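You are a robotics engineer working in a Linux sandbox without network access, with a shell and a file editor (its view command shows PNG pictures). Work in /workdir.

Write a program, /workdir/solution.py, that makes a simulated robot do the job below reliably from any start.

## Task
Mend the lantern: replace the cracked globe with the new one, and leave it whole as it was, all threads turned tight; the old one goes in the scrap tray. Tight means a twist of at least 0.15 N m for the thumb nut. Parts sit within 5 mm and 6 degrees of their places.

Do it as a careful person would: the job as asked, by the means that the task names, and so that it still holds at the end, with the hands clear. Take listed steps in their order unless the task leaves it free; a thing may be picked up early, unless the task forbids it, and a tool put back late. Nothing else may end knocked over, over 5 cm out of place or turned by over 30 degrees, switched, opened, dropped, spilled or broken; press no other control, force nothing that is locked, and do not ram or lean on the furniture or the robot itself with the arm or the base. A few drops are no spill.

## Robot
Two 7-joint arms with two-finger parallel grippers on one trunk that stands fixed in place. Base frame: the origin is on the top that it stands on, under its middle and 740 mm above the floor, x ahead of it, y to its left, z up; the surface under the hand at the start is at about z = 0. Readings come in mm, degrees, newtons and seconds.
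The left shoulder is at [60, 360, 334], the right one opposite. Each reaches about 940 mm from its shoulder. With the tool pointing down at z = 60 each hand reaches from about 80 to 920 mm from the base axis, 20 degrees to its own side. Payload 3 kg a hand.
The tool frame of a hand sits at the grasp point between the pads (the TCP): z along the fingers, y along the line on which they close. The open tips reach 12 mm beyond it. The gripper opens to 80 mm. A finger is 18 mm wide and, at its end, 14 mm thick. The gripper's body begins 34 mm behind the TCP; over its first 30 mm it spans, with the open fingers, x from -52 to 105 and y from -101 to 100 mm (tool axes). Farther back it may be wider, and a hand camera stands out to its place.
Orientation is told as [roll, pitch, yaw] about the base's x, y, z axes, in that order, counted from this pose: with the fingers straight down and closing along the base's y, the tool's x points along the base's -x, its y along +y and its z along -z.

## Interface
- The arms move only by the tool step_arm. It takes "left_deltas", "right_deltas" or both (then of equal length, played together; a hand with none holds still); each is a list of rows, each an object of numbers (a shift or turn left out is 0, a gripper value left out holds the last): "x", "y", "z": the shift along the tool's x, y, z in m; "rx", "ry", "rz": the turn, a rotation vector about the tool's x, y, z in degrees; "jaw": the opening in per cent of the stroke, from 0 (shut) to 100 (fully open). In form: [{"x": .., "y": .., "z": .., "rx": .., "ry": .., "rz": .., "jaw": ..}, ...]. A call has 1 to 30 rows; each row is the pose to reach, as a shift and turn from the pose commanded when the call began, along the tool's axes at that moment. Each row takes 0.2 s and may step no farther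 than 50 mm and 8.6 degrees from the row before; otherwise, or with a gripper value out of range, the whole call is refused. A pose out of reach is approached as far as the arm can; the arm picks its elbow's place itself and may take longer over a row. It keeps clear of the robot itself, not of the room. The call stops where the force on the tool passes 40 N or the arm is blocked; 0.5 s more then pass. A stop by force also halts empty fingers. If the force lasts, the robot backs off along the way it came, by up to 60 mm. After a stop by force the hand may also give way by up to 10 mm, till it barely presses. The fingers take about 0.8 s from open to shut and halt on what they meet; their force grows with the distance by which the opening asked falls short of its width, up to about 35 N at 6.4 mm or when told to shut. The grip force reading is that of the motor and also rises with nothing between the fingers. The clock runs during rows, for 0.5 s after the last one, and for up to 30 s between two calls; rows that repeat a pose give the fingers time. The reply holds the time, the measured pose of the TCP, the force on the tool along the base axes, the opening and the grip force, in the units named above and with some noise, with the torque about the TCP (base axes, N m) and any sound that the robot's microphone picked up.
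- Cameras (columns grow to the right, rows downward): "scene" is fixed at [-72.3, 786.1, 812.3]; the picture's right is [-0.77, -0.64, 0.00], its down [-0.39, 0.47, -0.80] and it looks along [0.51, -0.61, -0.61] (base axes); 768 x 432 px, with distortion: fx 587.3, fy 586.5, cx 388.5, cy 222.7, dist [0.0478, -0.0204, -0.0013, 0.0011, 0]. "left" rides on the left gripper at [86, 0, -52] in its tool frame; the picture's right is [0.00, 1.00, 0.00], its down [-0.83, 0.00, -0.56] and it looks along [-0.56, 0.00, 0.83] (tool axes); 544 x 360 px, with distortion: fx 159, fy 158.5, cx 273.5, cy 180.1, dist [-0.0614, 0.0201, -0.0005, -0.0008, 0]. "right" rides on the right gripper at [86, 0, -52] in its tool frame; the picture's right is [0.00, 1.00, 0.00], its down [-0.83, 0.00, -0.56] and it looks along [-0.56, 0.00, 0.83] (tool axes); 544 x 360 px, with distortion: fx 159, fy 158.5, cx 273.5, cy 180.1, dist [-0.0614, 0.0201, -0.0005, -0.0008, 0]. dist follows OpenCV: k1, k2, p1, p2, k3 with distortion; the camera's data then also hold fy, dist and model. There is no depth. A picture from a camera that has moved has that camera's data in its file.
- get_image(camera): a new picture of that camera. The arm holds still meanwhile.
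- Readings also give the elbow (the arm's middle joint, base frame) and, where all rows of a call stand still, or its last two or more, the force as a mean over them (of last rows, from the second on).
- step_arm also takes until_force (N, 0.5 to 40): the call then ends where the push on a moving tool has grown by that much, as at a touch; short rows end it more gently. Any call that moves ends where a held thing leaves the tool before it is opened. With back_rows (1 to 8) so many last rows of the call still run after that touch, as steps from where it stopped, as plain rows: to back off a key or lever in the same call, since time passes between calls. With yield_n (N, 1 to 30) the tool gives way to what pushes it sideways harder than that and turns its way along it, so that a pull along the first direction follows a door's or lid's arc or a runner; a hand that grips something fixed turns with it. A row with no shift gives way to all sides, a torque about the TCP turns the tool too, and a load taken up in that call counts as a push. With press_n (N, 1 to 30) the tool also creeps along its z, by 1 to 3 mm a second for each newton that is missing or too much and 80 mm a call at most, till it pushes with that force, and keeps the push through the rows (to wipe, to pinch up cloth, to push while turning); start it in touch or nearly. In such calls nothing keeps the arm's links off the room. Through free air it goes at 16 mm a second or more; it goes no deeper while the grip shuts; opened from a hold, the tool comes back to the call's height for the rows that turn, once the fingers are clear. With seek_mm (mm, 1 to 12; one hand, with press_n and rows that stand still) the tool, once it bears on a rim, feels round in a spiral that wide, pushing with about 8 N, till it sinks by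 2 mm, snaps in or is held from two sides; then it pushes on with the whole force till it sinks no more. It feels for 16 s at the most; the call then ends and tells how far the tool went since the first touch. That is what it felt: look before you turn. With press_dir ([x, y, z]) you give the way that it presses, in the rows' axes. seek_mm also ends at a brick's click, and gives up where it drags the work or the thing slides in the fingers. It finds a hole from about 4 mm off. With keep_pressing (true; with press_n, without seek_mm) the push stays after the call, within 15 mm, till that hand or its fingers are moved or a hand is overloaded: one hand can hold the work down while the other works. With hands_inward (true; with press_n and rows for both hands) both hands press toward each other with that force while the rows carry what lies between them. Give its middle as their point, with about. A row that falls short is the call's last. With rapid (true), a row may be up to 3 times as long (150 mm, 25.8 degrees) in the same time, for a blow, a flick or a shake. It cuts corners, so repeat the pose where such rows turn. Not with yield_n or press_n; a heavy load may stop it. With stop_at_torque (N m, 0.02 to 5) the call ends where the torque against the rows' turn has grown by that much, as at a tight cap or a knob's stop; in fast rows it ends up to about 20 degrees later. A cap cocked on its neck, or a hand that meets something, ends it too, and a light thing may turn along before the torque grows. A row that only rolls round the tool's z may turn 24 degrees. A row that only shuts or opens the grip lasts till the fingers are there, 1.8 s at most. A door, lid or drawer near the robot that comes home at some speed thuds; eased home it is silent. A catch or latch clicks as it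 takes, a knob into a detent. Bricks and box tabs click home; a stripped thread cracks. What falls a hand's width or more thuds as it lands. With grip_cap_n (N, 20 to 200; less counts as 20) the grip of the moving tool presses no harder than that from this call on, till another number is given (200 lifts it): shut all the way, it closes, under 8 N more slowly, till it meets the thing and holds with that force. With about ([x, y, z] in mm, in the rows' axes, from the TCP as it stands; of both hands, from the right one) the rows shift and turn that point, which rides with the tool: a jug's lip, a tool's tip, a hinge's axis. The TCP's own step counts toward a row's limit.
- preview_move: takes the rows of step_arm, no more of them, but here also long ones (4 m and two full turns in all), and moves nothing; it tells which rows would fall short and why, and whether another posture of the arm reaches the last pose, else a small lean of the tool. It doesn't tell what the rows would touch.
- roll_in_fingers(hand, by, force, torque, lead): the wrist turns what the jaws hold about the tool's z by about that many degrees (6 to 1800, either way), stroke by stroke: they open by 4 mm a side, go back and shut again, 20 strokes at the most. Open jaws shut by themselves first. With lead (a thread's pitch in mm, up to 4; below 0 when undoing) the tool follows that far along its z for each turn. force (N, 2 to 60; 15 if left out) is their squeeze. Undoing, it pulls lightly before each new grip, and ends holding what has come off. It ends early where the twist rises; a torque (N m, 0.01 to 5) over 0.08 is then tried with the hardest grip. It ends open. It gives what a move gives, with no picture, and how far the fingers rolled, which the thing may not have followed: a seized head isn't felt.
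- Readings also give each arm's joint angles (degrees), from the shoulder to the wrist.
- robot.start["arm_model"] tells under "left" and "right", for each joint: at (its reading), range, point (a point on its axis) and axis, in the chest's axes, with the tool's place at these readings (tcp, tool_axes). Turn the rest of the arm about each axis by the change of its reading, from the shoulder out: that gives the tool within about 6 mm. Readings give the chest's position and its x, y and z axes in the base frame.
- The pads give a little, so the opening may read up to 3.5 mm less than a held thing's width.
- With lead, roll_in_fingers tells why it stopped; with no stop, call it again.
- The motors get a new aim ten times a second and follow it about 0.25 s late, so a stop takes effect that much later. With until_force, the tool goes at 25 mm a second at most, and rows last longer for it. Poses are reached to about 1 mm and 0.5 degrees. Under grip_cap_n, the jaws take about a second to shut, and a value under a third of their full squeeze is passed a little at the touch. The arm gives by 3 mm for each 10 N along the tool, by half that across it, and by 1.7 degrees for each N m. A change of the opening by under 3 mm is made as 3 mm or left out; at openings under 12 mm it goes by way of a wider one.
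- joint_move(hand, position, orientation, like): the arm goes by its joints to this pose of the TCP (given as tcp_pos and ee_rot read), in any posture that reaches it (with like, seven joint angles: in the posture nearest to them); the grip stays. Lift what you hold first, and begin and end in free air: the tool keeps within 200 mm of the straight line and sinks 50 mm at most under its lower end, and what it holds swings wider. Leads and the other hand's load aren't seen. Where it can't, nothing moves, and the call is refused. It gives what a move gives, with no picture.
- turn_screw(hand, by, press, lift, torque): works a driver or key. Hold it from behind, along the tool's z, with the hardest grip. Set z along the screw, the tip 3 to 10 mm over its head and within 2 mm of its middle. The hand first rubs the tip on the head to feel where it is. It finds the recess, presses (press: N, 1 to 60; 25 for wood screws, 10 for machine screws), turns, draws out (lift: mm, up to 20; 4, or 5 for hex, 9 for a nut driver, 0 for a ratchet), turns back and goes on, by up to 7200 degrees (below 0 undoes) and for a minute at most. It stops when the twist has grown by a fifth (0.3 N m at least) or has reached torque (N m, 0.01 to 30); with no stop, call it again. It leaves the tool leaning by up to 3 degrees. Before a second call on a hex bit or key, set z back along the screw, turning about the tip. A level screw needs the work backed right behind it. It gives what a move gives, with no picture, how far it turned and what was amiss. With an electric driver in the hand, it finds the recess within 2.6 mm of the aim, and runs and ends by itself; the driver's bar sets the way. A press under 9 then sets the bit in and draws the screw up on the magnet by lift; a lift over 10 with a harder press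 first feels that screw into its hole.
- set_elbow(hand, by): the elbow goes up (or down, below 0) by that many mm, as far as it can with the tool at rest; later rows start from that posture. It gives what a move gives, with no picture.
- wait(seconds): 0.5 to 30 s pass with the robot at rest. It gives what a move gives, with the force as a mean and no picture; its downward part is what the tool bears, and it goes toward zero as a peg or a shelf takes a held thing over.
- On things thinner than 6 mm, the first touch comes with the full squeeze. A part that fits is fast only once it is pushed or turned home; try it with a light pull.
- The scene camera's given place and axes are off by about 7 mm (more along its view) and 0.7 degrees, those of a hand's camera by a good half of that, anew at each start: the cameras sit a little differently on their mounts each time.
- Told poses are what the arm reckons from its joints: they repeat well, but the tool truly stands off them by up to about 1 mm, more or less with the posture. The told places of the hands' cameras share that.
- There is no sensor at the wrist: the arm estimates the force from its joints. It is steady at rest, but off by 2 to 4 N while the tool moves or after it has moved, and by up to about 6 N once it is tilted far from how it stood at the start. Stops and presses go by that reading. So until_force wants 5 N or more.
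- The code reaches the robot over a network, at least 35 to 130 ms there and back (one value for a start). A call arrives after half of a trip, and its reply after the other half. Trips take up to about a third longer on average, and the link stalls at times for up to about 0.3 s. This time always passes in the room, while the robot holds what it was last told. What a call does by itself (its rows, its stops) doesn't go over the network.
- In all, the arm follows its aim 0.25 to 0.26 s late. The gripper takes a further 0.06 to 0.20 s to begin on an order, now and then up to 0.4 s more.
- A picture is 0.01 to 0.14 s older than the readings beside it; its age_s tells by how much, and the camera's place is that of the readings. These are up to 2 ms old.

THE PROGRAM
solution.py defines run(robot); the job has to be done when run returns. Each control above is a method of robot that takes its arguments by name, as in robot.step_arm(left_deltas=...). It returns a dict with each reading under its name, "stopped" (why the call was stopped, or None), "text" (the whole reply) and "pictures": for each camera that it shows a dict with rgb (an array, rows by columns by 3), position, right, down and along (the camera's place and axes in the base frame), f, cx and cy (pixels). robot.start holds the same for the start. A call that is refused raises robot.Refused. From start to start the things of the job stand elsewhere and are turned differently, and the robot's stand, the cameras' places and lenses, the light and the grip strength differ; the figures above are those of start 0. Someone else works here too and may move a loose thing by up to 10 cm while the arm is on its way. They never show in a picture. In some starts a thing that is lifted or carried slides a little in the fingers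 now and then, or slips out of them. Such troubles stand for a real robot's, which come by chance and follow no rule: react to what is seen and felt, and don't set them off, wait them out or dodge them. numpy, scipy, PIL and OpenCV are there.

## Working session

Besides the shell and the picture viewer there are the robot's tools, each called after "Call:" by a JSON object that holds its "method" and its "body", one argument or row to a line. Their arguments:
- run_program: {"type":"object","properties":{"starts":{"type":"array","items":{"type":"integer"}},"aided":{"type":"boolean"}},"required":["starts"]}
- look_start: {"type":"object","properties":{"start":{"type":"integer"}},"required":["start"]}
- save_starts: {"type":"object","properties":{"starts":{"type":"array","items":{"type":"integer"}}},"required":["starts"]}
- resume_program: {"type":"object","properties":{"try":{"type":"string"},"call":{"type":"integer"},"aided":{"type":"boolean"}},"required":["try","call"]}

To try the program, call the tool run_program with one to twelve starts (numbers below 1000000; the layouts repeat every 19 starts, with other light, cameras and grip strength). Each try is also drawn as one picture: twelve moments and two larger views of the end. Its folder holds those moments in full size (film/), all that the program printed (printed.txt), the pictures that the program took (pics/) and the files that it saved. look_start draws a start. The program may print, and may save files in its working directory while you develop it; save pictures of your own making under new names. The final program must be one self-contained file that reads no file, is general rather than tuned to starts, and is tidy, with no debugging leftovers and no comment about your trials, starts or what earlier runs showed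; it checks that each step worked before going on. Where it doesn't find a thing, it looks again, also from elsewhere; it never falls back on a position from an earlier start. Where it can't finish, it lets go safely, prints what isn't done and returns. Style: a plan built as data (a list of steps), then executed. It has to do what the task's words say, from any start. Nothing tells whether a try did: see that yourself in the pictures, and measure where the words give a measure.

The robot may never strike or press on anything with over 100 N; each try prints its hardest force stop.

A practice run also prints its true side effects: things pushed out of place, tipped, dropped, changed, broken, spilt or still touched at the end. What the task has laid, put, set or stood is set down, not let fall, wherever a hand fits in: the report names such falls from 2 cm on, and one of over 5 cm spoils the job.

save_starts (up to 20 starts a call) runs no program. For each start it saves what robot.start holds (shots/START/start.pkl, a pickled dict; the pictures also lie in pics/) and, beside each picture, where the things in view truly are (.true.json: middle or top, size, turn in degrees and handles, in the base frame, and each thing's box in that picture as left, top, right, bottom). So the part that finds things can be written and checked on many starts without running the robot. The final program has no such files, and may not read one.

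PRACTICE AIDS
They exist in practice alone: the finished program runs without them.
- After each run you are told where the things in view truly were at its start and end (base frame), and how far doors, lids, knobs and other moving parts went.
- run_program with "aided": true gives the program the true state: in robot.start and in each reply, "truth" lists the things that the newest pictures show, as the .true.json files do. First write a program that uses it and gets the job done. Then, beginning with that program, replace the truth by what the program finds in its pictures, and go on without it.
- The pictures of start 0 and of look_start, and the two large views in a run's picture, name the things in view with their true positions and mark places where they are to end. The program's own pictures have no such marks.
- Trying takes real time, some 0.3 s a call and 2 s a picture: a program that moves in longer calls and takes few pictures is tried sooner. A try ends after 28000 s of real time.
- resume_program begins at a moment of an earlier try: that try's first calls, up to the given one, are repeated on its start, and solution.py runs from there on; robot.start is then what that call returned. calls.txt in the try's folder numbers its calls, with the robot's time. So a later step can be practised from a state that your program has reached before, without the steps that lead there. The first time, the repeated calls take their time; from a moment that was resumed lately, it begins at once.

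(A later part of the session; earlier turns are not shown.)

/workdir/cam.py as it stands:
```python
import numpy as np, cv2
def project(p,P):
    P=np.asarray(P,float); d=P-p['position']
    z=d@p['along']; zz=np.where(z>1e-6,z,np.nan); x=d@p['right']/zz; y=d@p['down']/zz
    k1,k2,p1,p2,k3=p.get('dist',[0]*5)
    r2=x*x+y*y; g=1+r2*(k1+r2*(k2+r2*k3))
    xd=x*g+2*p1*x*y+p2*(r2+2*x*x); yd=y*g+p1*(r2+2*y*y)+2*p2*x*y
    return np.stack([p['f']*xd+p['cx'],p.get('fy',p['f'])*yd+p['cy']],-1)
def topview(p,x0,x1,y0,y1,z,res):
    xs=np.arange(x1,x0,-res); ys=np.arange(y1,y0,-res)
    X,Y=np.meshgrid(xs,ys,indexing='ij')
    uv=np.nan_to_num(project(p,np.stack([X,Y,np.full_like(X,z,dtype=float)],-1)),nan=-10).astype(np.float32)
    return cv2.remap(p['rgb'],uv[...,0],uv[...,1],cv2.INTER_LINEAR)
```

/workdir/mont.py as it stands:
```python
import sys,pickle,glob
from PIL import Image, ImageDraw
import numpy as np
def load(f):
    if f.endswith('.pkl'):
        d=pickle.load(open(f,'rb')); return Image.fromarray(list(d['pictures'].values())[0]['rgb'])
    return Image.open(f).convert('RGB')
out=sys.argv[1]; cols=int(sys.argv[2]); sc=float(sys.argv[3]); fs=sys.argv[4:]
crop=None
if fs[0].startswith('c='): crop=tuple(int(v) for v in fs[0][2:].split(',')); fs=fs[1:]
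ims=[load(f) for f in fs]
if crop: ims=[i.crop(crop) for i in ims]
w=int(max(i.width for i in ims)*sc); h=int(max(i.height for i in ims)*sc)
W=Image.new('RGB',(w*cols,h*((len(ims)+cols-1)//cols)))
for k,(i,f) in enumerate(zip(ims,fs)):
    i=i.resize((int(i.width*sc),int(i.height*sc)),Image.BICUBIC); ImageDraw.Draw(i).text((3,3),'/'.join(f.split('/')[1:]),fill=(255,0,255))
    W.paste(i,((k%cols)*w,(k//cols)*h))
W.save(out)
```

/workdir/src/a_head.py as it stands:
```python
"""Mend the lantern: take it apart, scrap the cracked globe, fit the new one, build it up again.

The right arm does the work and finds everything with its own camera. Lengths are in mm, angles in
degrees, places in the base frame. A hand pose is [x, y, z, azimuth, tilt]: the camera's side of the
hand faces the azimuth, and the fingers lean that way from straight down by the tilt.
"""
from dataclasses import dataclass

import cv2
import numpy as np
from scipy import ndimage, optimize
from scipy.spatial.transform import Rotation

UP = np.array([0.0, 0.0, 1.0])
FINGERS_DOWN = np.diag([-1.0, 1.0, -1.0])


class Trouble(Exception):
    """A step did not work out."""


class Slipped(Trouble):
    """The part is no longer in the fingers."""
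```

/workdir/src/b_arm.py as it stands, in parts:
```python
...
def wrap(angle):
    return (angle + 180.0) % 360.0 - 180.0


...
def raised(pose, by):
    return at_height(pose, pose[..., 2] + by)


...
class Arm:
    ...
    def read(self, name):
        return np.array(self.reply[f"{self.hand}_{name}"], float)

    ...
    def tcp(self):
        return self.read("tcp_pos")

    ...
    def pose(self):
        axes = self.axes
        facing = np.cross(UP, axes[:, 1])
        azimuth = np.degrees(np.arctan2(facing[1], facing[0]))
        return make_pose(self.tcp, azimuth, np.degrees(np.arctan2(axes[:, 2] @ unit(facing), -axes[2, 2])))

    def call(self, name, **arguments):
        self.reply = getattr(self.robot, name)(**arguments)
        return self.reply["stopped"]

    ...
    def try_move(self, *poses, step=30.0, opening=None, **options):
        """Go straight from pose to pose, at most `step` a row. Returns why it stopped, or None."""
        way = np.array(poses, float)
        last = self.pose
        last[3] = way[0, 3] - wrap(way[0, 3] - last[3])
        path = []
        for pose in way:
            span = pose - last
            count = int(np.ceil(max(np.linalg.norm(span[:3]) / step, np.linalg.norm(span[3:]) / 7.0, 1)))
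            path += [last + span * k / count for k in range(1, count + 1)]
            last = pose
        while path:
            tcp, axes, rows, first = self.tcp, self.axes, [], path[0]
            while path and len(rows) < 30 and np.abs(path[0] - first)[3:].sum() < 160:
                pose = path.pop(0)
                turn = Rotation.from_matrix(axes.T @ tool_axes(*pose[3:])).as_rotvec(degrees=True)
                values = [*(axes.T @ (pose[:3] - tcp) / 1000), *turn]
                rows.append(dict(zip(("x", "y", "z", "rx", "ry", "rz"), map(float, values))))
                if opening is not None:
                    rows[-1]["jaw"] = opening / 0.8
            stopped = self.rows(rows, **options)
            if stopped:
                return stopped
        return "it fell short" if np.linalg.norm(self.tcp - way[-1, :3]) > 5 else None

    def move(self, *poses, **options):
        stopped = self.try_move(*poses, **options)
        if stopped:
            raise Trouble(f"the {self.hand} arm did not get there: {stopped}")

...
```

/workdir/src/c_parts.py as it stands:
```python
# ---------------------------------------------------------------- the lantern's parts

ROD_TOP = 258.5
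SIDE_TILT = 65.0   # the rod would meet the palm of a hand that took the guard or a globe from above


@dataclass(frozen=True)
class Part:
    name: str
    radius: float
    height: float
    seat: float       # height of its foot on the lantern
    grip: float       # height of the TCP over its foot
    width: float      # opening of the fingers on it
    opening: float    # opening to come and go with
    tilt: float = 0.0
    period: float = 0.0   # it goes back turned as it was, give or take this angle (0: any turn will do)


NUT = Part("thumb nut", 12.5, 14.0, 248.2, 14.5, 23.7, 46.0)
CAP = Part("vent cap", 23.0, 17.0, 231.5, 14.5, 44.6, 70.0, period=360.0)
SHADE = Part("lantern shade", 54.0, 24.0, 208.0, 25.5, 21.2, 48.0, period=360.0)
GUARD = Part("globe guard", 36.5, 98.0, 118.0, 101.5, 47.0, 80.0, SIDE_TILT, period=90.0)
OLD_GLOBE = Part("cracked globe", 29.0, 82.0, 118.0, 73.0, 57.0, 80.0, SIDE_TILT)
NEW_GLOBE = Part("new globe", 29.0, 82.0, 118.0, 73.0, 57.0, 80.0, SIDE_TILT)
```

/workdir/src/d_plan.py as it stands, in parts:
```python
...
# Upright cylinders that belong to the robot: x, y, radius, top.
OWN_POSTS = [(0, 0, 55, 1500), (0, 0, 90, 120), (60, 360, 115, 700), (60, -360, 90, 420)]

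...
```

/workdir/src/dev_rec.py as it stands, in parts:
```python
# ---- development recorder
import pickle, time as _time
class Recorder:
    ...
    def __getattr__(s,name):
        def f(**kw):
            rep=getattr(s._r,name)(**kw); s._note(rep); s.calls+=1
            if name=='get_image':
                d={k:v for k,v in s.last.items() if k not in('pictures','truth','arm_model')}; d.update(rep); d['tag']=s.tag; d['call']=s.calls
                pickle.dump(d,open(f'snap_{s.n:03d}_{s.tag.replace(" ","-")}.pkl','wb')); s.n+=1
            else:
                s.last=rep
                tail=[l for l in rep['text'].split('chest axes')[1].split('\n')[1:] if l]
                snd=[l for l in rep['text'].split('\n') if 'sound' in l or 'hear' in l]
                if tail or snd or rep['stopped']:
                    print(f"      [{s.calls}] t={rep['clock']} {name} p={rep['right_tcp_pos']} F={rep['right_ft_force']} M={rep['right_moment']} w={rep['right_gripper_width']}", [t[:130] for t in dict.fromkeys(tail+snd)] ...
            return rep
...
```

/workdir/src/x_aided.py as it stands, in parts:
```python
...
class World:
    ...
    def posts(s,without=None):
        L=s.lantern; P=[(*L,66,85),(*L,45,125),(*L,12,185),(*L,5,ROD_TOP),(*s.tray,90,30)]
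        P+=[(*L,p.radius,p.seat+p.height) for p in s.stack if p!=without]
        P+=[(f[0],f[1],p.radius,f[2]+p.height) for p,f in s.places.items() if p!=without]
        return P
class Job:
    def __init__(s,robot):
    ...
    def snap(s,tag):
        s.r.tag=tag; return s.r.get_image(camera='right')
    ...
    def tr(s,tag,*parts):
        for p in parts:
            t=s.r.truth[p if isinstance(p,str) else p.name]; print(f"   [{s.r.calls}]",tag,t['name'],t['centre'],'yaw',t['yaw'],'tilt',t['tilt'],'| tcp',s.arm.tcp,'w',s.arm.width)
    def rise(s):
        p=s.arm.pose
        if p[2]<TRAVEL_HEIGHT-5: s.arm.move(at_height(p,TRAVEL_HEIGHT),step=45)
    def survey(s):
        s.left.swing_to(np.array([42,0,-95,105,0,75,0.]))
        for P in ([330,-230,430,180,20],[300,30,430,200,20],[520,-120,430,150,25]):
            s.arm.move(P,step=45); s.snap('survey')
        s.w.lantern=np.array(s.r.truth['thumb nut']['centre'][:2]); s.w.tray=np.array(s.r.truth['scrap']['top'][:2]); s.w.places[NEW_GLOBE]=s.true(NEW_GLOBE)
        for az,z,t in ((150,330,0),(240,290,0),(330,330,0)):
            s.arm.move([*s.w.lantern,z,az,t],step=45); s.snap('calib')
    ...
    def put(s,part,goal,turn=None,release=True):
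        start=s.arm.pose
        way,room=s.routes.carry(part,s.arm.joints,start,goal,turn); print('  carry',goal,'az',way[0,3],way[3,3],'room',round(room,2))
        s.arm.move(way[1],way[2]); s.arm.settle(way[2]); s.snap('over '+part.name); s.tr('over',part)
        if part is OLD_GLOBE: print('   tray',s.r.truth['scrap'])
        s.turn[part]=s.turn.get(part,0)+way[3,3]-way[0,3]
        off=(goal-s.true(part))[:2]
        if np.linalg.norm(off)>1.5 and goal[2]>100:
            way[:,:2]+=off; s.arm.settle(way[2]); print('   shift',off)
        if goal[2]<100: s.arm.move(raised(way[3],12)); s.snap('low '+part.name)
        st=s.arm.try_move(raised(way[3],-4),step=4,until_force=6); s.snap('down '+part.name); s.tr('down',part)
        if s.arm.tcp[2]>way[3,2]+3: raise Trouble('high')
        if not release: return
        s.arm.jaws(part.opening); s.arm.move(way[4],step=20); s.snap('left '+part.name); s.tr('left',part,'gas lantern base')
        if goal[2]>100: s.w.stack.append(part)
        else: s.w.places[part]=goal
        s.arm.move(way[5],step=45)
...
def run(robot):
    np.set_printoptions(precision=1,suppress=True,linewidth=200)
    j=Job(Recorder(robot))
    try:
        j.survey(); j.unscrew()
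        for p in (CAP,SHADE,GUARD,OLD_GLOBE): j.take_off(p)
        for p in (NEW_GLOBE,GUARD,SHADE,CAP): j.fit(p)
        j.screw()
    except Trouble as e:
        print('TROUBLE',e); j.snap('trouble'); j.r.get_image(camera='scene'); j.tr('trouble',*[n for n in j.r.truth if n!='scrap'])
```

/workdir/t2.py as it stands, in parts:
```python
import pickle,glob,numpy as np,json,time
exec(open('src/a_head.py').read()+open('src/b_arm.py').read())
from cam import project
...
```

Call:
{"method": "run_program", "body": {
  "starts": [0,12,17],
  "aided": true
}}

```text
start 0: the program ran to its end; ended at 222 s after 34 calls; force stops 0; side effects: gl nut is still touched; picture: runs/009_start0/film.png
truly, at the start (base frame, mm): gas lantern base middle [409.0, 201.0, 129.0], turned -41.0 degrees; new globe middle [306.0, 54.0, 41.0], turned 50.0 degrees; globe guard middle [409.0, 201.0, 167.0], turned -41.0 degrees; lantern shade middle [409.0, 201.0, 220.0], turned -41.0 degrees; vent cap middle [409.0, 201.0, 240.0], turned -41.0 degrees; thumb nut middle [409.0, 201.0, 255.0], turned -41.0 degrees; cracked globe middle [409.0, 201.0, 159.0], turned -41.0 degrees; scrap top [384.0, -145.0, 4.0], turned -70.0 degrees; leaflet middle [638.0, 404.0, 133.0], turned -96.0 degrees
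truly, at the end (base frame, mm): gas lantern base middle [409.0, 201.0, 129.0], turned -41.0 degrees; new globe middle [306.0, 54.0, 41.0], turned 50.0 degrees; globe guard middle [408.0, 201.0, 167.0], turned -41.0 degrees; lantern shade middle [408.0, 201.0, 220.0], turned -41.0 degrees; vent cap middle [409.0, 201.0, 240.0], turned -41.0 degrees; thumb nut middle [473.0, 52.0, 292.0], turned 133.0 degrees; cracked globe middle [408.0, 201.0, 159.0], turned -41.0 degrees; scrap top [384.0, -145.0, 4.0], turned -70.0 degrees; scrap tray middle [384.0, -145.0, 15.0], turned -70.0 degrees; leaflet middle [638.0, 404.0, 133.0], turned -96.0 degrees
  plan thumb nut [409.  201.  248.2] az 300.0 room 0.66 [ 60.  19.  -3.  83.   1.  78. -62.]
   [18] near thumb nut [409.0, 201.0, 255.0] yaw -41.0 tilt 0 | tcp [409.5 201.5 332.5] w 46.0
      [26] t=97.9 roll_in_fingers p=[408.7, 201.6, 265.3] F=[1.2, 0.6, -0.6] M=[-0.12, 0.11, -0.04] w=37.7 ['fingers rolled: -870.0', 'strokes: 6']
      [27] t=172.5 roll_in_fingers p=[408.9, 202.0, 268.1] F=[0.0, 0.3, -1.6] M=[-0.05, 0.06, 0.08] w=37.7 ['fingers rolled: -900.0', 'strokes: 6']
      [28] t=217.1 roll_in_fingers p=[408.1, 200.8, 274.7] F=[0.3, 0.3, -2.2] M=[0.02, 0.11, -0.06] w=23.7 ['fingers rolled: -540.0', 'strokes: 4', 'stopped: it has come off its thread and is still held']
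   [31] off thumb nut [408.0, 201.0, 292.0] yaw 106.0 tilt 2 | tcp [408.5 200.2 299.7] w 23.7
   [31] off gas lantern base [409.0, 201.0, 129.0] yaw -41.0 tilt 0 | tcp [408.5 200.2 299.7] w 23.7
  carry [ 660. -380.    0.] az 90.89808025381147 -164.1019197461885 room 0.66
TROUBLE the right arm did not get there: it fell short
   [34] trouble gas lantern base [409.0, 201.0, 129.0] yaw -41.0 tilt 0 | tcp [473.6  51.2 300.2] w 23.7
   [34] trouble new globe [306.0, 54.0, 41.0] yaw 50.0 tilt 0 | tcp [473.6  51.2 300.2] w 23.7
   [34] trouble globe guard [408.0, 201.0, 167.0] yaw -41.0 tilt 0 | tcp [473.6  51.2 300.2] w 23.7
   [34] trouble lantern shade [408.0, 201.0, 220.0] yaw -41.0 tilt 0 | tcp [473.6  51.2 300.2] w 23.7
   [34] trouble vent cap [409.0, 201.0, 240.0] yaw -41.0 tilt 0 | tcp [473.6  51.2 300.2] w 23.7
   [34] trouble thumb nut [473.0, 52.0, 292.0] yaw 133.0 tilt 2 | tcp [473.6  51.2 300.2] w 23.7
   [34] trouble cracked globe [408.0, 201.0, 159.0] yaw -41.0 tilt 0 | tcp [473.6  51.2 300.2] w 23.7
   [34] trouble leaflet [638.0, 404.0, 133.0] yaw -96.0 tilt 0 | tcp [473.6  51.2 300.2] w 23.7
   [34] trouble scrap tray [384.0, -145.0, 15.0] yaw -70.0 tilt 0 | tcp [473.6  51.2 300.2] w 23.7

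start 12: the program crashed; ended at 221 s after 33 calls; force stops 0; side effects: gl nut is still touched; picture: runs/009_start12/film.png
truly, at the start (base frame, mm): gas lantern base middle [220.0, 215.0, 129.0], turned -124.0 degrees; new globe middle [358.0, -23.0, 41.0], turned 155.0 degrees; globe guard middle [220.0, 215.0, 167.0], turned -124.0 degrees; lantern shade middle [220.0, 215.0, 220.0], turned -124.0 degrees; vent cap middle [220.0, 215.0, 240.0], turned -124.0 degrees; thumb nut middle [220.0, 215.0, 255.0], turned -124.0 degrees; cracked globe middle [220.0, 215.0, 159.0], turned -124.0 degrees; scrap top [198.0, -78.0, 4.0], turned -72.0 degrees; leaflet middle [563.0, 505.0, 133.0], turned -82.0 degrees
truly, at the end (base frame, mm): gas lantern base middle [220.0, 215.0, 129.0], turned -124.0 degrees; new globe middle [358.0, -23.0, 41.0], turned 155.0 degrees; globe guard middle [220.0, 215.0, 167.0], turned -124.0 degrees; lantern shade middle [220.0, 215.0, 220.0], turned -124.0 degrees; vent cap middle [220.0, 215.0, 240.0], turned -124.0 degrees; thumb nut middle [313.0, 88.0, 293.0], turned 64.0 degrees; cracked globe middle [220.0, 215.0, 159.0], turned -124.0 degrees; scrap top [198.0, -78.0, 4.0], turned -72.0 degrees; scrap tray middle [198.0, -78.0, 15.0], turned -72.0 degrees
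  plan thumb nut [220.  215.  248.2] az 300.0 room 0.66 [ 24.  11.  54. 100.  -9.  74. -39.]
   [18] near thumb nut [220.0, 215.0, 255.0] yaw -124.0 tilt 0 | tcp [219.  215.9 332.4] w 46.0
      [26] t=97.1 roll_in_fingers p=[221.3, 215.2, 264.1] F=[-1.4, 0.7, -1.5] M=[-0.05, -0.13, 0.03] w=37.8 ['fingers rolled: -900.0', 'strokes: 6']
      [27] t=171.2 roll_in_fingers p=[220.9, 215.7, 266.3] F=[0.1, 0.2, -0.7] M=[0.12, 0.02, 0.01] w=37.8 ['fingers rolled: -900.0', 'strokes: 6']
      [28] t=216.0 roll_in_fingers p=[220.9, 214.7, 272.9] F=[-0.7, -0.3, -1.5] M=[0.11, 0.02, 0.0] w=23.8 ['fingers rolled: -540.0', 'strokes: 4', 'stopped: it has come off its thread and is still held']
   [31] off thumb nut [220.0, 215.0, 292.0] yaw 45.0 tilt 2 | tcp [220.7 214.9 297.8] w 23.6
   [31] off gas lantern base [220.0, 215.0, 129.0] yaw -124.0 tilt 0 | tcp [220.7 214.9 297.8] w 23.6
  carry [ 660. -380.    0.] az 120.39999999999999 -149.60000000000002 room 0.48
Traceback (most recent call last):
  File "solution.py", line 480, in run
    j.survey(); j.unscrew()
                ~~~~~~~~~^^
  File "solution.py", line 462, in unscrew
    s.put(NUT,goal)
    ~~~~~^^^^^^^^^^
  File "solution.py", line 442, in put
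    s.arm.move(way[1],way[2]); s.arm.settle(way[2]); s.snap('over '+part.name); s.tr('over',part)
    ~~~~~~~~~~^^^^^^^^^^^^^^^
  File "solution.py", line 207, in move
    stopped = self.try_move(*poses, **options)
  File "solution.py", line 201, in try_move
    stopped = self.rows(rows, **options)
  File "solution.py", line 179, in rows
    return self.call("step_arm", **{f"{self.hand}_deltas": rows}, **options)
           ~~~~~~~~~^^^^^^^^^^^^^^^^^^^^^^^^^^^^^^^^^^^^^^^^^^^^^^^^^^^^^^^^
  File "solution.py", line 175, in call
    self.reply = getattr(self.robot, name)(**arguments)
                 ~~~~~~~~~~~~~~~~~~~~~~~~~^^^^^^^^^^^^^
  File "solution.py", line 370, in f
    rep=getattr(s._r,name)(**kw); s._note(rep); s.calls+=1
Refused: row 1 steps farther than a row can; nothing moved

start 17: the program ran to its end; ended at 377 s after 172 calls; force stops 0; side effects: gas lantern leaflet is still touched; picture: runs/009_start17/film.png
truly, at the start (base frame, mm): gas lantern base middle [206.0, 127.0, 129.0], turned -67.0 degrees; new globe middle [365.0, 150.0, 41.0], turned 117.0 degrees; globe guard middle [206.0, 127.0, 167.0], turned -67.0 degrees; lantern shade middle [206.0, 127.0, 220.0], turned -67.0 degrees; vent cap middle [206.0, 127.0, 240.0], turned -67.0 degrees; thumb nut middle [206.0, 127.0, 255.0], turned -67.0 degrees; cracked globe middle [206.0, 127.0, 159.0], turned -67.0 degrees; scrap top [236.0, -120.0, 4.0], turned -120.0 degrees; leaflet middle [559.0, 375.0, 133.0], turned -86.0 degrees
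truly, at the end (base frame, mm): gas lantern base middle [206.0, 127.0, 129.0], turned -67.0 degrees; new globe middle [365.0, 150.0, 41.0], turned 117.0 degrees; globe guard middle [498.0, -20.0, 49.0], turned -131.0 degrees; lantern shade middle [640.0, -240.0, 12.0], turned -128.0 degrees; vent cap middle [560.0, -380.0, 9.0], turned -114.0 degrees; thumb nut middle [660.0, -380.0, 7.0], turned -175.0 degrees; cracked globe middle [235.0, -120.0, 45.0], turned -52.0 degrees; scrap top [236.0, -120.0, 4.0], turned -120.0 degrees; leaflet middle [559.0, 375.0, 133.0], turned -86.0 degrees; scrap tray middle [236.0, -120.0, 15.0], turned -120.0 degrees
.0, 127.0, 159.0] yaw -67.0 tilt 0 | tcp [265.6 111.4 220.8] w 79.9
   [150] grip cracked globe [206.0, 127.0, 159.0] yaw -67.0 tilt 0 | tcp [206.8 127.1 190.9] w 57.1
   [152] lift cracked globe [205.0, 127.0, 317.0] yaw -67.0 tilt 0 | tcp [205.7 126.7 349.1] w 57.1
  carry [ 236. -120.    4.] az 164.91873831110192 179.91873831110192 room 0.94
   [158] over cracked globe [235.0, -119.0, 110.0] yaw -52.0 tilt 1 | tcp [ 236.  -119.3  142.2] w 57.1
   tray {'name': 'scrap', 'top': [236.0, -120.0, 4.0], 'size': [144.0, 114.0], 'yaw': -120.0}
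      [161] t=365.4 step_arm p=[235.5, -119.6, 77.3] F=[0.5, 1.3, 1.2] M=[-0.12, 0.31, 0.31] w=57.1 ["stopped in row 4 (right hand): the force on the tool changed by as much as was asked; the commanded pose now lies on the row's lin"]
   [162] down cracked globe [235.0, -119.0, 45.0] yaw -52.0 tilt 0 | tcp [ 235.5 -119.6   77.3] w 57.1
   [165] left cracked globe [235.0, -120.0, 45.0] yaw -52.0 tilt 0 | tcp [ 299.6 -120.6  106.5] w 79.9
   [165] left gas lantern base [206.0, 127.0, 129.0] yaw -67.0 tilt 0 | tcp [ 299.6 -120.6  106.5] w 79.9
  plan new globe [365. 150.   0.] az 180.0 room 0.77 [ 32.  55.  17.  38.  40. 131.  64.]
      [170] t=377.2 step_arm p=[429.0, 150.5, 212.8] F=[0.9, 0.1, -0.7] M=[-0.04, 0.39, 0.17] w=79.9 ['stops so far: 1', 'stopped in row 7 (right hand): the arm was blocked (hand on something outside); the commanded pose is now the measured one']
TROUBLE the right arm did not get there: stopped in row 7 (right hand): the arm was blocked (hand on something outside); the commanded pose is now the measured one
   [172] trouble gas lantern base [206.0, 127.0, 129.0] yaw -67.0 tilt 0 | tcp [429.  150.5 212.8] w 79.9
   [172] trouble new globe [365.0, 150.0, 41.0] yaw 117.0 tilt 0 | tcp [429.  150.5 212.8] w 79.9
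   [172] trouble globe guard [498.0, -20.0, 49.0] yaw -131.0 tilt 0 | tcp [429.  150.5 212.8] w 79.9
   [172] trouble lantern shade [640.0, -240.0, 12.0] yaw -128.0 tilt 0 | tcp [429.  150.5 212.8] w 79.9
   [172] trouble vent cap [560.0, -380.0, 9.0] yaw -114.0 tilt 0 | tcp [429.  150.5 212.8] w 79.9
   [172] trouble thumb nut [660.0, -380.0, 7.0] yaw -175.0 tilt 0 | tcp [429.  150.5 212.8] w 79.9
   [172] trouble cracked globe [235.0, -120.0, 45.0] yaw -52.0 tilt 0 | tcp [429.  150.5 212.8] w 79.9
   [172] trouble leaflet [559.0, 375.0, 133.0] yaw -86.0 tilt 0 | tcp [429.  150.5 212.8] w 79.9
   [172] trouble scrap tray [236.0, -120.0, 15.0] yaw -120.0 tilt 0 | tcp [429.  150.5 212.8] w 79.9
```

```bash
cd /workdir; for d in $(ls -d runs/* | tail -3); do ls -l --time-style=full-iso $d/solution.py $d/printed.txt | awk '{print $7,$9}'; done
```

```text
17:59:10.009074486 runs/009_start0/printed.txt
17:52:08.833464288 runs/009_start0/solution.py
17:58:58.031953442 runs/009_start12/printed.txt
17:52:08.022605508 runs/009_start12/solution.py
18:03:04.805309775 runs/009_start17/printed.txt
17:52:08.887753897 runs/009_start17/solution.py
```

```bash
cd /workdir; grep -v trouble runs/009_start17/printed.txt | cut -c1-150 | sed -n 7,42p; ls runs/009_start17/ | grep snap | tr '\n' ' '; python3 mont.py tmp/a.png 3 1.15 runs/009_start17/snap_00[0-5]*
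```

```text
   [31] off gas lantern base [206.0, 127.0, 129.0] yaw -67.0 tilt 0 | tcp [205.5 126.9 297.1] w 23.8
  carry [ 660. -380.    0.] az 80.89982546698621 -39.100174533013785 room -0.25
   [38] over thumb nut [660.0, -380.0, 74.0] yaw -175.0 tilt 0 | tcp [ 659.9 -380.    80.2] w 23.8
      [41] t=231.3 step_arm p=[659.9, -379.8, 13.1] F=[-0.8, 0.6, 1.8] M=[-0.04, -0.06, 0.2] w=23.8 ["stopped in row 4 (right hand): the force on the 
   [42] down thumb nut [660.0, -380.0, 7.0] yaw -175.0 tilt 0 | tcp [ 659.9 -379.8   13.1] w 23.8
   [45] left thumb nut [660.0, -380.0, 7.0] yaw -175.0 tilt 0 | tcp [ 660.1 -379.6   84.3] w 45.6
   [45] left gas lantern base [206.0, 127.0, 129.0] yaw -67.0 tilt 0 | tcp [ 660.1 -379.6   84.3] w 45.6
  plan vent cap [206.  127.  231.5] az 75.0 room -0.13 [ 143.  -21.  -62.  118.  -20.   73. -166.]
   [51] near vent cap [206.0, 127.0, 240.0] yaw -67.0 tilt 0 | tcp [206.5 126.6 316.2] w 69.7
   [60] grip vent cap [206.0, 127.0, 240.0] yaw -67.0 tilt 0 | tcp [206.  127.  246.2] w 43.5
   [62] lift vent cap [206.0, 127.0, 284.0] yaw -67.0 tilt 0 | tcp [205.8 126.9 290.6] w 43.5
  carry [ 560. -380.    0.] az 75.19930186688148 30.199301866881484 room 0.66
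   [68] over vent cap [559.0, -381.0, 74.0] yaw -114.0 tilt 0 | tcp [ 559.5 -381.    79.7] w 43.5
      [71] t=265.8 step_arm p=[559.9, -380.1, 14.8] F=[-0.3, 0.3, 0.4] M=[0.02, 0.06, 0.07] w=43.5 ["stopped in row 5 (right hand): the force on the t
   [72] down vent cap [560.0, -380.0, 9.0] yaw -114.0 tilt 0 | tcp [ 559.9 -380.1   14.8] w 43.5
   [75] left vent cap [560.0, -380.0, 9.0] yaw -114.0 tilt 0 | tcp [ 559.5 -380.1   84.4] w 70.4
   [75] left gas lantern base [206.0, 127.0, 129.0] yaw -67.0 tilt 0 | tcp [ 559.5 -380.1   84.4] w 70.4
  plan lantern shade [206. 127. 208.] az 165.0 room -0.47 [ 78.  -9.  -4. 119.  -1.  70.  89.]
   [81] near lantern shade [206.0, 127.0, 220.0] yaw -67.0 tilt 0 | tcp [206.  126.3 304.3] w 48.3
   [90] grip lantern shade [206.0, 128.0, 220.0] yaw -67.0 tilt 0 | tcp [205.7 127.6 233.4] w 21.1
   [92] lift lantern shade [206.0, 127.0, 288.0] yaw -67.0 tilt 0 | tcp [205.7 127.1 301.8] w 21.1
  carry [ 640. -240.    0.] az 164.79895279500562 104.79895279500562 room -0.08
   [98] over lantern shade [641.0, -239.0, 77.0] yaw -127.0 tilt 0 | tcp [ 640.5 -239.7   91. ] w 21.1
      [101] t=302.1 step_arm p=[639.7, -239.7, 26.0] F=[-0.6, -0.2, 1.1] M=[-0.05, 0.12, 0.1] w=21.1 ["stopped in row 4 (right hand): the force on the
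   [102] down lantern shade [640.0, -240.0, 12.0] yaw -128.0 tilt 0 | tcp [ 639.7 -239.7   26. ] w 21.1
   [105] left lantern shade [640.0, -240.0, 12.0] yaw -128.0 tilt 0 | tcp [ 640.7 -240.2   95.9] w 47.9
   [105] left gas lantern base [206.0, 127.0, 129.0] yaw -67.0 tilt 0 | tcp [ 640.7 -240.2   95.9] w 47.9
  plan globe guard [206. 127. 118.] az 180.0 room 0.95 [ 49.  18.  -1.  94.  48. 113.  49.]
   [111] near globe guard [206.0, 127.0, 167.0] yaw -67.0 tilt 0 | tcp [270.  127.2 249.2] w 79.9
   [120] grip globe guard [206.0, 127.0, 167.0] yaw -67.0 tilt 0 | tcp [206.1 126.7 219.5] w 47.9
   [122] lift globe guard [205.0, 128.0, 325.0] yaw -70.0 tilt 0 | tcp [205.7 127.9 377.7] w 47.6
  carry [500. -20.   0.] az -179.95621177755984 -239.95621177755984 room 0.94
   [128] over globe guard [500.0, -19.0, 113.0] yaw -130.0 tilt 0 | tcp [500.5 -19.3 166.1] w 47.6
      [131] t=333.5 step_arm p=[499.4, -19.8, 101.8] F=[0.4, -0.8, 0.1] M=[0.01, 0.09, 0.27] w=47.6 ["stopped in row 5 (right hand): the force on the 
   [132] down globe guard [499.0, -19.0, 49.0] yaw -131.0 tilt 0 | tcp [499.4 -19.8 101.8] w 47.6
   [135] left globe guard [498.0, -20.0, 49.0] yaw -131.0 tilt 0 | tcp [531.9 -74.8 131.4] w 79.9
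snap_000_survey.pkl snap_001_survey.pkl snap_002_survey.pkl snap_003_calib.pkl snap_004_calib.pkl snap_005_calib.pkl snap_006_hover-thumb-nut.pkl snap_007_near-thumb-nut.pkl snap_008_at-thumb-nut.pkl snap_009_lift-thumb-nut.pkl snap_010_over-thumb-nut.pkl snap_011_low-thumb-nut.pkl snap_012_down-thumb-nut.pkl snap_013_left-thumb-nut.pkl snap_014_hover-vent-cap.pkl snap_015_near-vent-cap.pkl snap_016_at-vent-cap.pkl snap_017_grip-vent-cap.pkl snap_018_lift-vent-cap.pkl snap_019_over-vent-cap.pkl snap_020_low-vent-cap.pkl snap_021_down-vent-cap.pkl snap_022_left-vent-cap.pkl snap_023_hover-lantern-shade.pkl snap_024_near-lantern-shade.pkl snap_025_at-lantern-shade.pkl snap_026_grip-lantern-shade.pkl snap_027_lift-lantern-shade.pkl snap_028_over-lantern-shade.pkl snap_029_low-lantern-shade.pkl snap_030_down-lantern-shade.pkl snap_031_left-lantern-shade.pkl snap_032_hover-globe-guard.pkl snap_033_near-globe-guard.pkl snap_034_at-globe-guard.pkl snap_035_grip-globe-guard.pkl snap_036_lift-globe-guard.pkl snap_037_over-globe-guard.pkl snap_038_low-globe-guard.pkl snap_039_down-globe-guard.pkl snap_040_left-globe-guard.pkl snap_041_hover-cracked-globe.pkl snap_042_near-cracked-globe.pkl snap_043_at-cracked-globe.pkl snap_044_grip-cracked-globe.pkl snap_045_lift-cracked-globe.pkl snap_046_over-cracked-globe.pkl snap_047_low-cracked-globe.pkl snap_048_down-cracked-globe.pkl snap_049_left-cracked-globe.pkl snap_050_hover-new-globe.pkl snap_051_trouble.pkl snap_052_trouble.pkl 
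```

View /workdir/tmp/a.png

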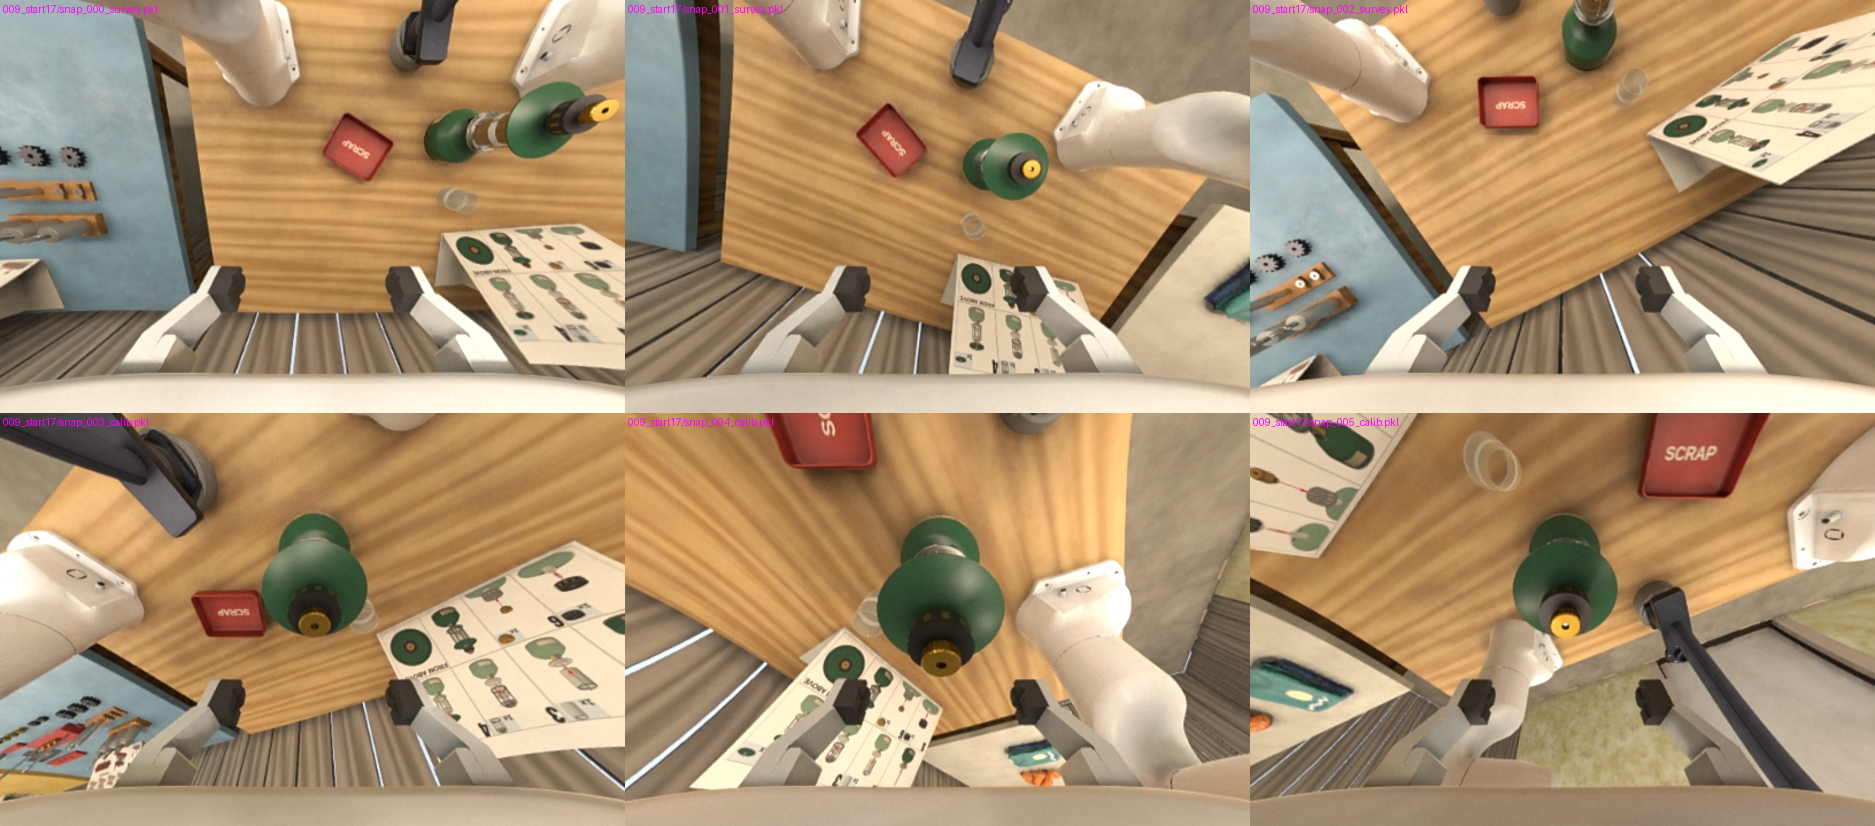

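```bash
cd /workdir; cat > t4.py <<'EOF'
import pickle,numpy as np,cv2
from cam import project
def ray(p,u,v):
    K=np.array([[p['f'],0,p['cx']],[0,p['fy'],p['cy']],[0,0,1]]); x,y=cv2.undistortPoints(np.array([[[u,v]]],float),K,np.array(p['dist']))[0,0]
    return p['along']+x*p['right']+y*p['down']
for i,pts in ((4,[(575,281),(650,150),(712,20),(551,281),(600,294)]),(5,[(575,280),(620,150),(672,10)]),(15,[(336,360),(300,180),(264,5),(392,362),(265,395)])):
    p=pickle.load(open(f'shots/{i}/start.pkl','rb'))['pictures']['scene']
    for u,v in pts:
        r=ray(p,u,v); print(i,np.round(p['position']-r*p['position'][1]/r[1]))
EOF
python3 t4.py
```

```text
4 [-19.   0. 135.]
4 [-115.    0.  574.]
4 [-157.    0.  869.]
4 [ 47.   0. 101.]
4 [-92.   0. 127.]
5 [ -5.   0. 123.]
5 [-85.   0. 484.]
5 [-162.    0.  806.]
15 [ -9.   0. 127.]
15 [-57.   0. 356.]
15 [-95.   0. 535.]
15 [91.  0. 91.]
15 [-114.    0.  119.]
```

```bash
cd /workdir/src && python3 - <<'EOF'
s=open('d_plan.py').read()
s=s.replace("OWN_POSTS = [(0, 0, 55, 1500), (0, 0, 90, 120), (60, 360, 115, 700), (60, -360, 90, 420)]",
"""OWN_POSTS = [(0, 0, 50, 130), (60, 0, 30, 125), (-25, 0, 30, 300), (-65, 0, 30, 500), (-110, 0, 35, 900),
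             (60, 360, 95, 140), (60, 360, 60, 720), (10, 305, 50, 390), (110, 415, 50, 390), (60, -360, 90, 420)]""")
open('d_plan.py','w').write(s)
s=open('b_arm.py').read()
s=s.replace('''            if stopped:
                return stopped
        return "it fell short" if np.linalg.norm(self.tcp - way[-1, :3]) > 5 else None
''','''            if stopped:
                return stopped
            if np.linalg.norm(self.tcp - pose[:3]) > 5 or np.abs(wrap(self.pose - pose)[3:]).max() > 3:
                return "it fell short"
        return None
''')
s=s.replace('''        """Go straight from pose to pose, at most `step` a row. Returns why it stopped, or None."""''',
'''        """Go straight from pose to pose, at most `step` a row. Returns why it stopped, or None.

        The turn to the first pose takes the shorter way round; later ones are taken as written.
        """''')
s=s.replace('''        for pose in way:
            span = pose - last
''','''        for k, pose in enumerate(way):
            span = pose - last
            if k < len(way) - 1 and np.abs(span).max() < 1.5:
                continue
''')
s=s.replace("path += [last + span * k / count for k in range(1, count + 1)]","path += [last + span * n / count for n in range(1, count + 1)]")
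open('b_arm.py','w').write(s)
s=open('x_aided.py').read()
s=s.replace("s.arm.move(way[1],way[2]); s.arm.settle","s.arm.move(*way[:3]); s.arm.settle")
s=s.replace("        return P\n","        return P+s.leaf\n")
s=s.replace("        for az,z,t in ((150","""        t=s.r.truth['leaflet']; a=np.radians(t['yaw']); u=np.array([np.cos(a),np.sin(a)]); v=np.array([-u[1],u[0]])
        s.w.leaf=[(*(np.array(t['centre'][:2])+u*k+v*m),35,h) for k in np.linspace(-190,190,8) for m,h in ((-70,130),(0,265),(60,265))]
        for az,z,t in ((150""")
s=s.replace("""        st=s.arm.try_move(raised(way[3],-4),step=4,until_force=6);""","""        st=s.arm.try_move(raised(way[3],-4),step=4,until_force=6)
        if st and 'force' in st and s.arm.tcp[2]>way[3,2]+3:
            s.snap('stuck '+part.name); s.tr('stuck',part,'gas lantern base')
            st=s.arm.try_move(raised(way[3],-4),step=4,until_force=8)
        pass;""")
s=s.replace("print('TROUBLE',e); j.snap('trouble'); j.r.get_image(camera='scene'); j.tr('trouble',*[n for n in j.r.truth if n!='scrap'])",
"print('TROUBLE',e); j.snap('trouble'); j.arm.call('wait',seconds=3); j.r.get_image(camera='scene'); j.rise(); j.arm.move([400,-100,430,180,20]); j.snap('trouble')")
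open('x_aided.py','w').write(s)
s=open('dev_rec.py').read()
s=s.replace("if tail or snd or rep['stopped']:","if (tail or snd or rep['stopped']) and not (name=='step_arm' and not snd and 'as much as was asked' in (rep['stopped'] or '')):")
s=s.replace("import pickle, time as _time","import pickle, sys, builtins\n_log=open('log.txt','w')\ndef print(*a,**k): builtins.print(*a,**k,file=_log,flush=True)")
open('dev_rec.py','w').write(s)
EOF
cat a_head.py b_arm.py c_parts.py d_plan.py dev_rec.py x_aided.py > ../solution.py
```

```text
(no output)
```

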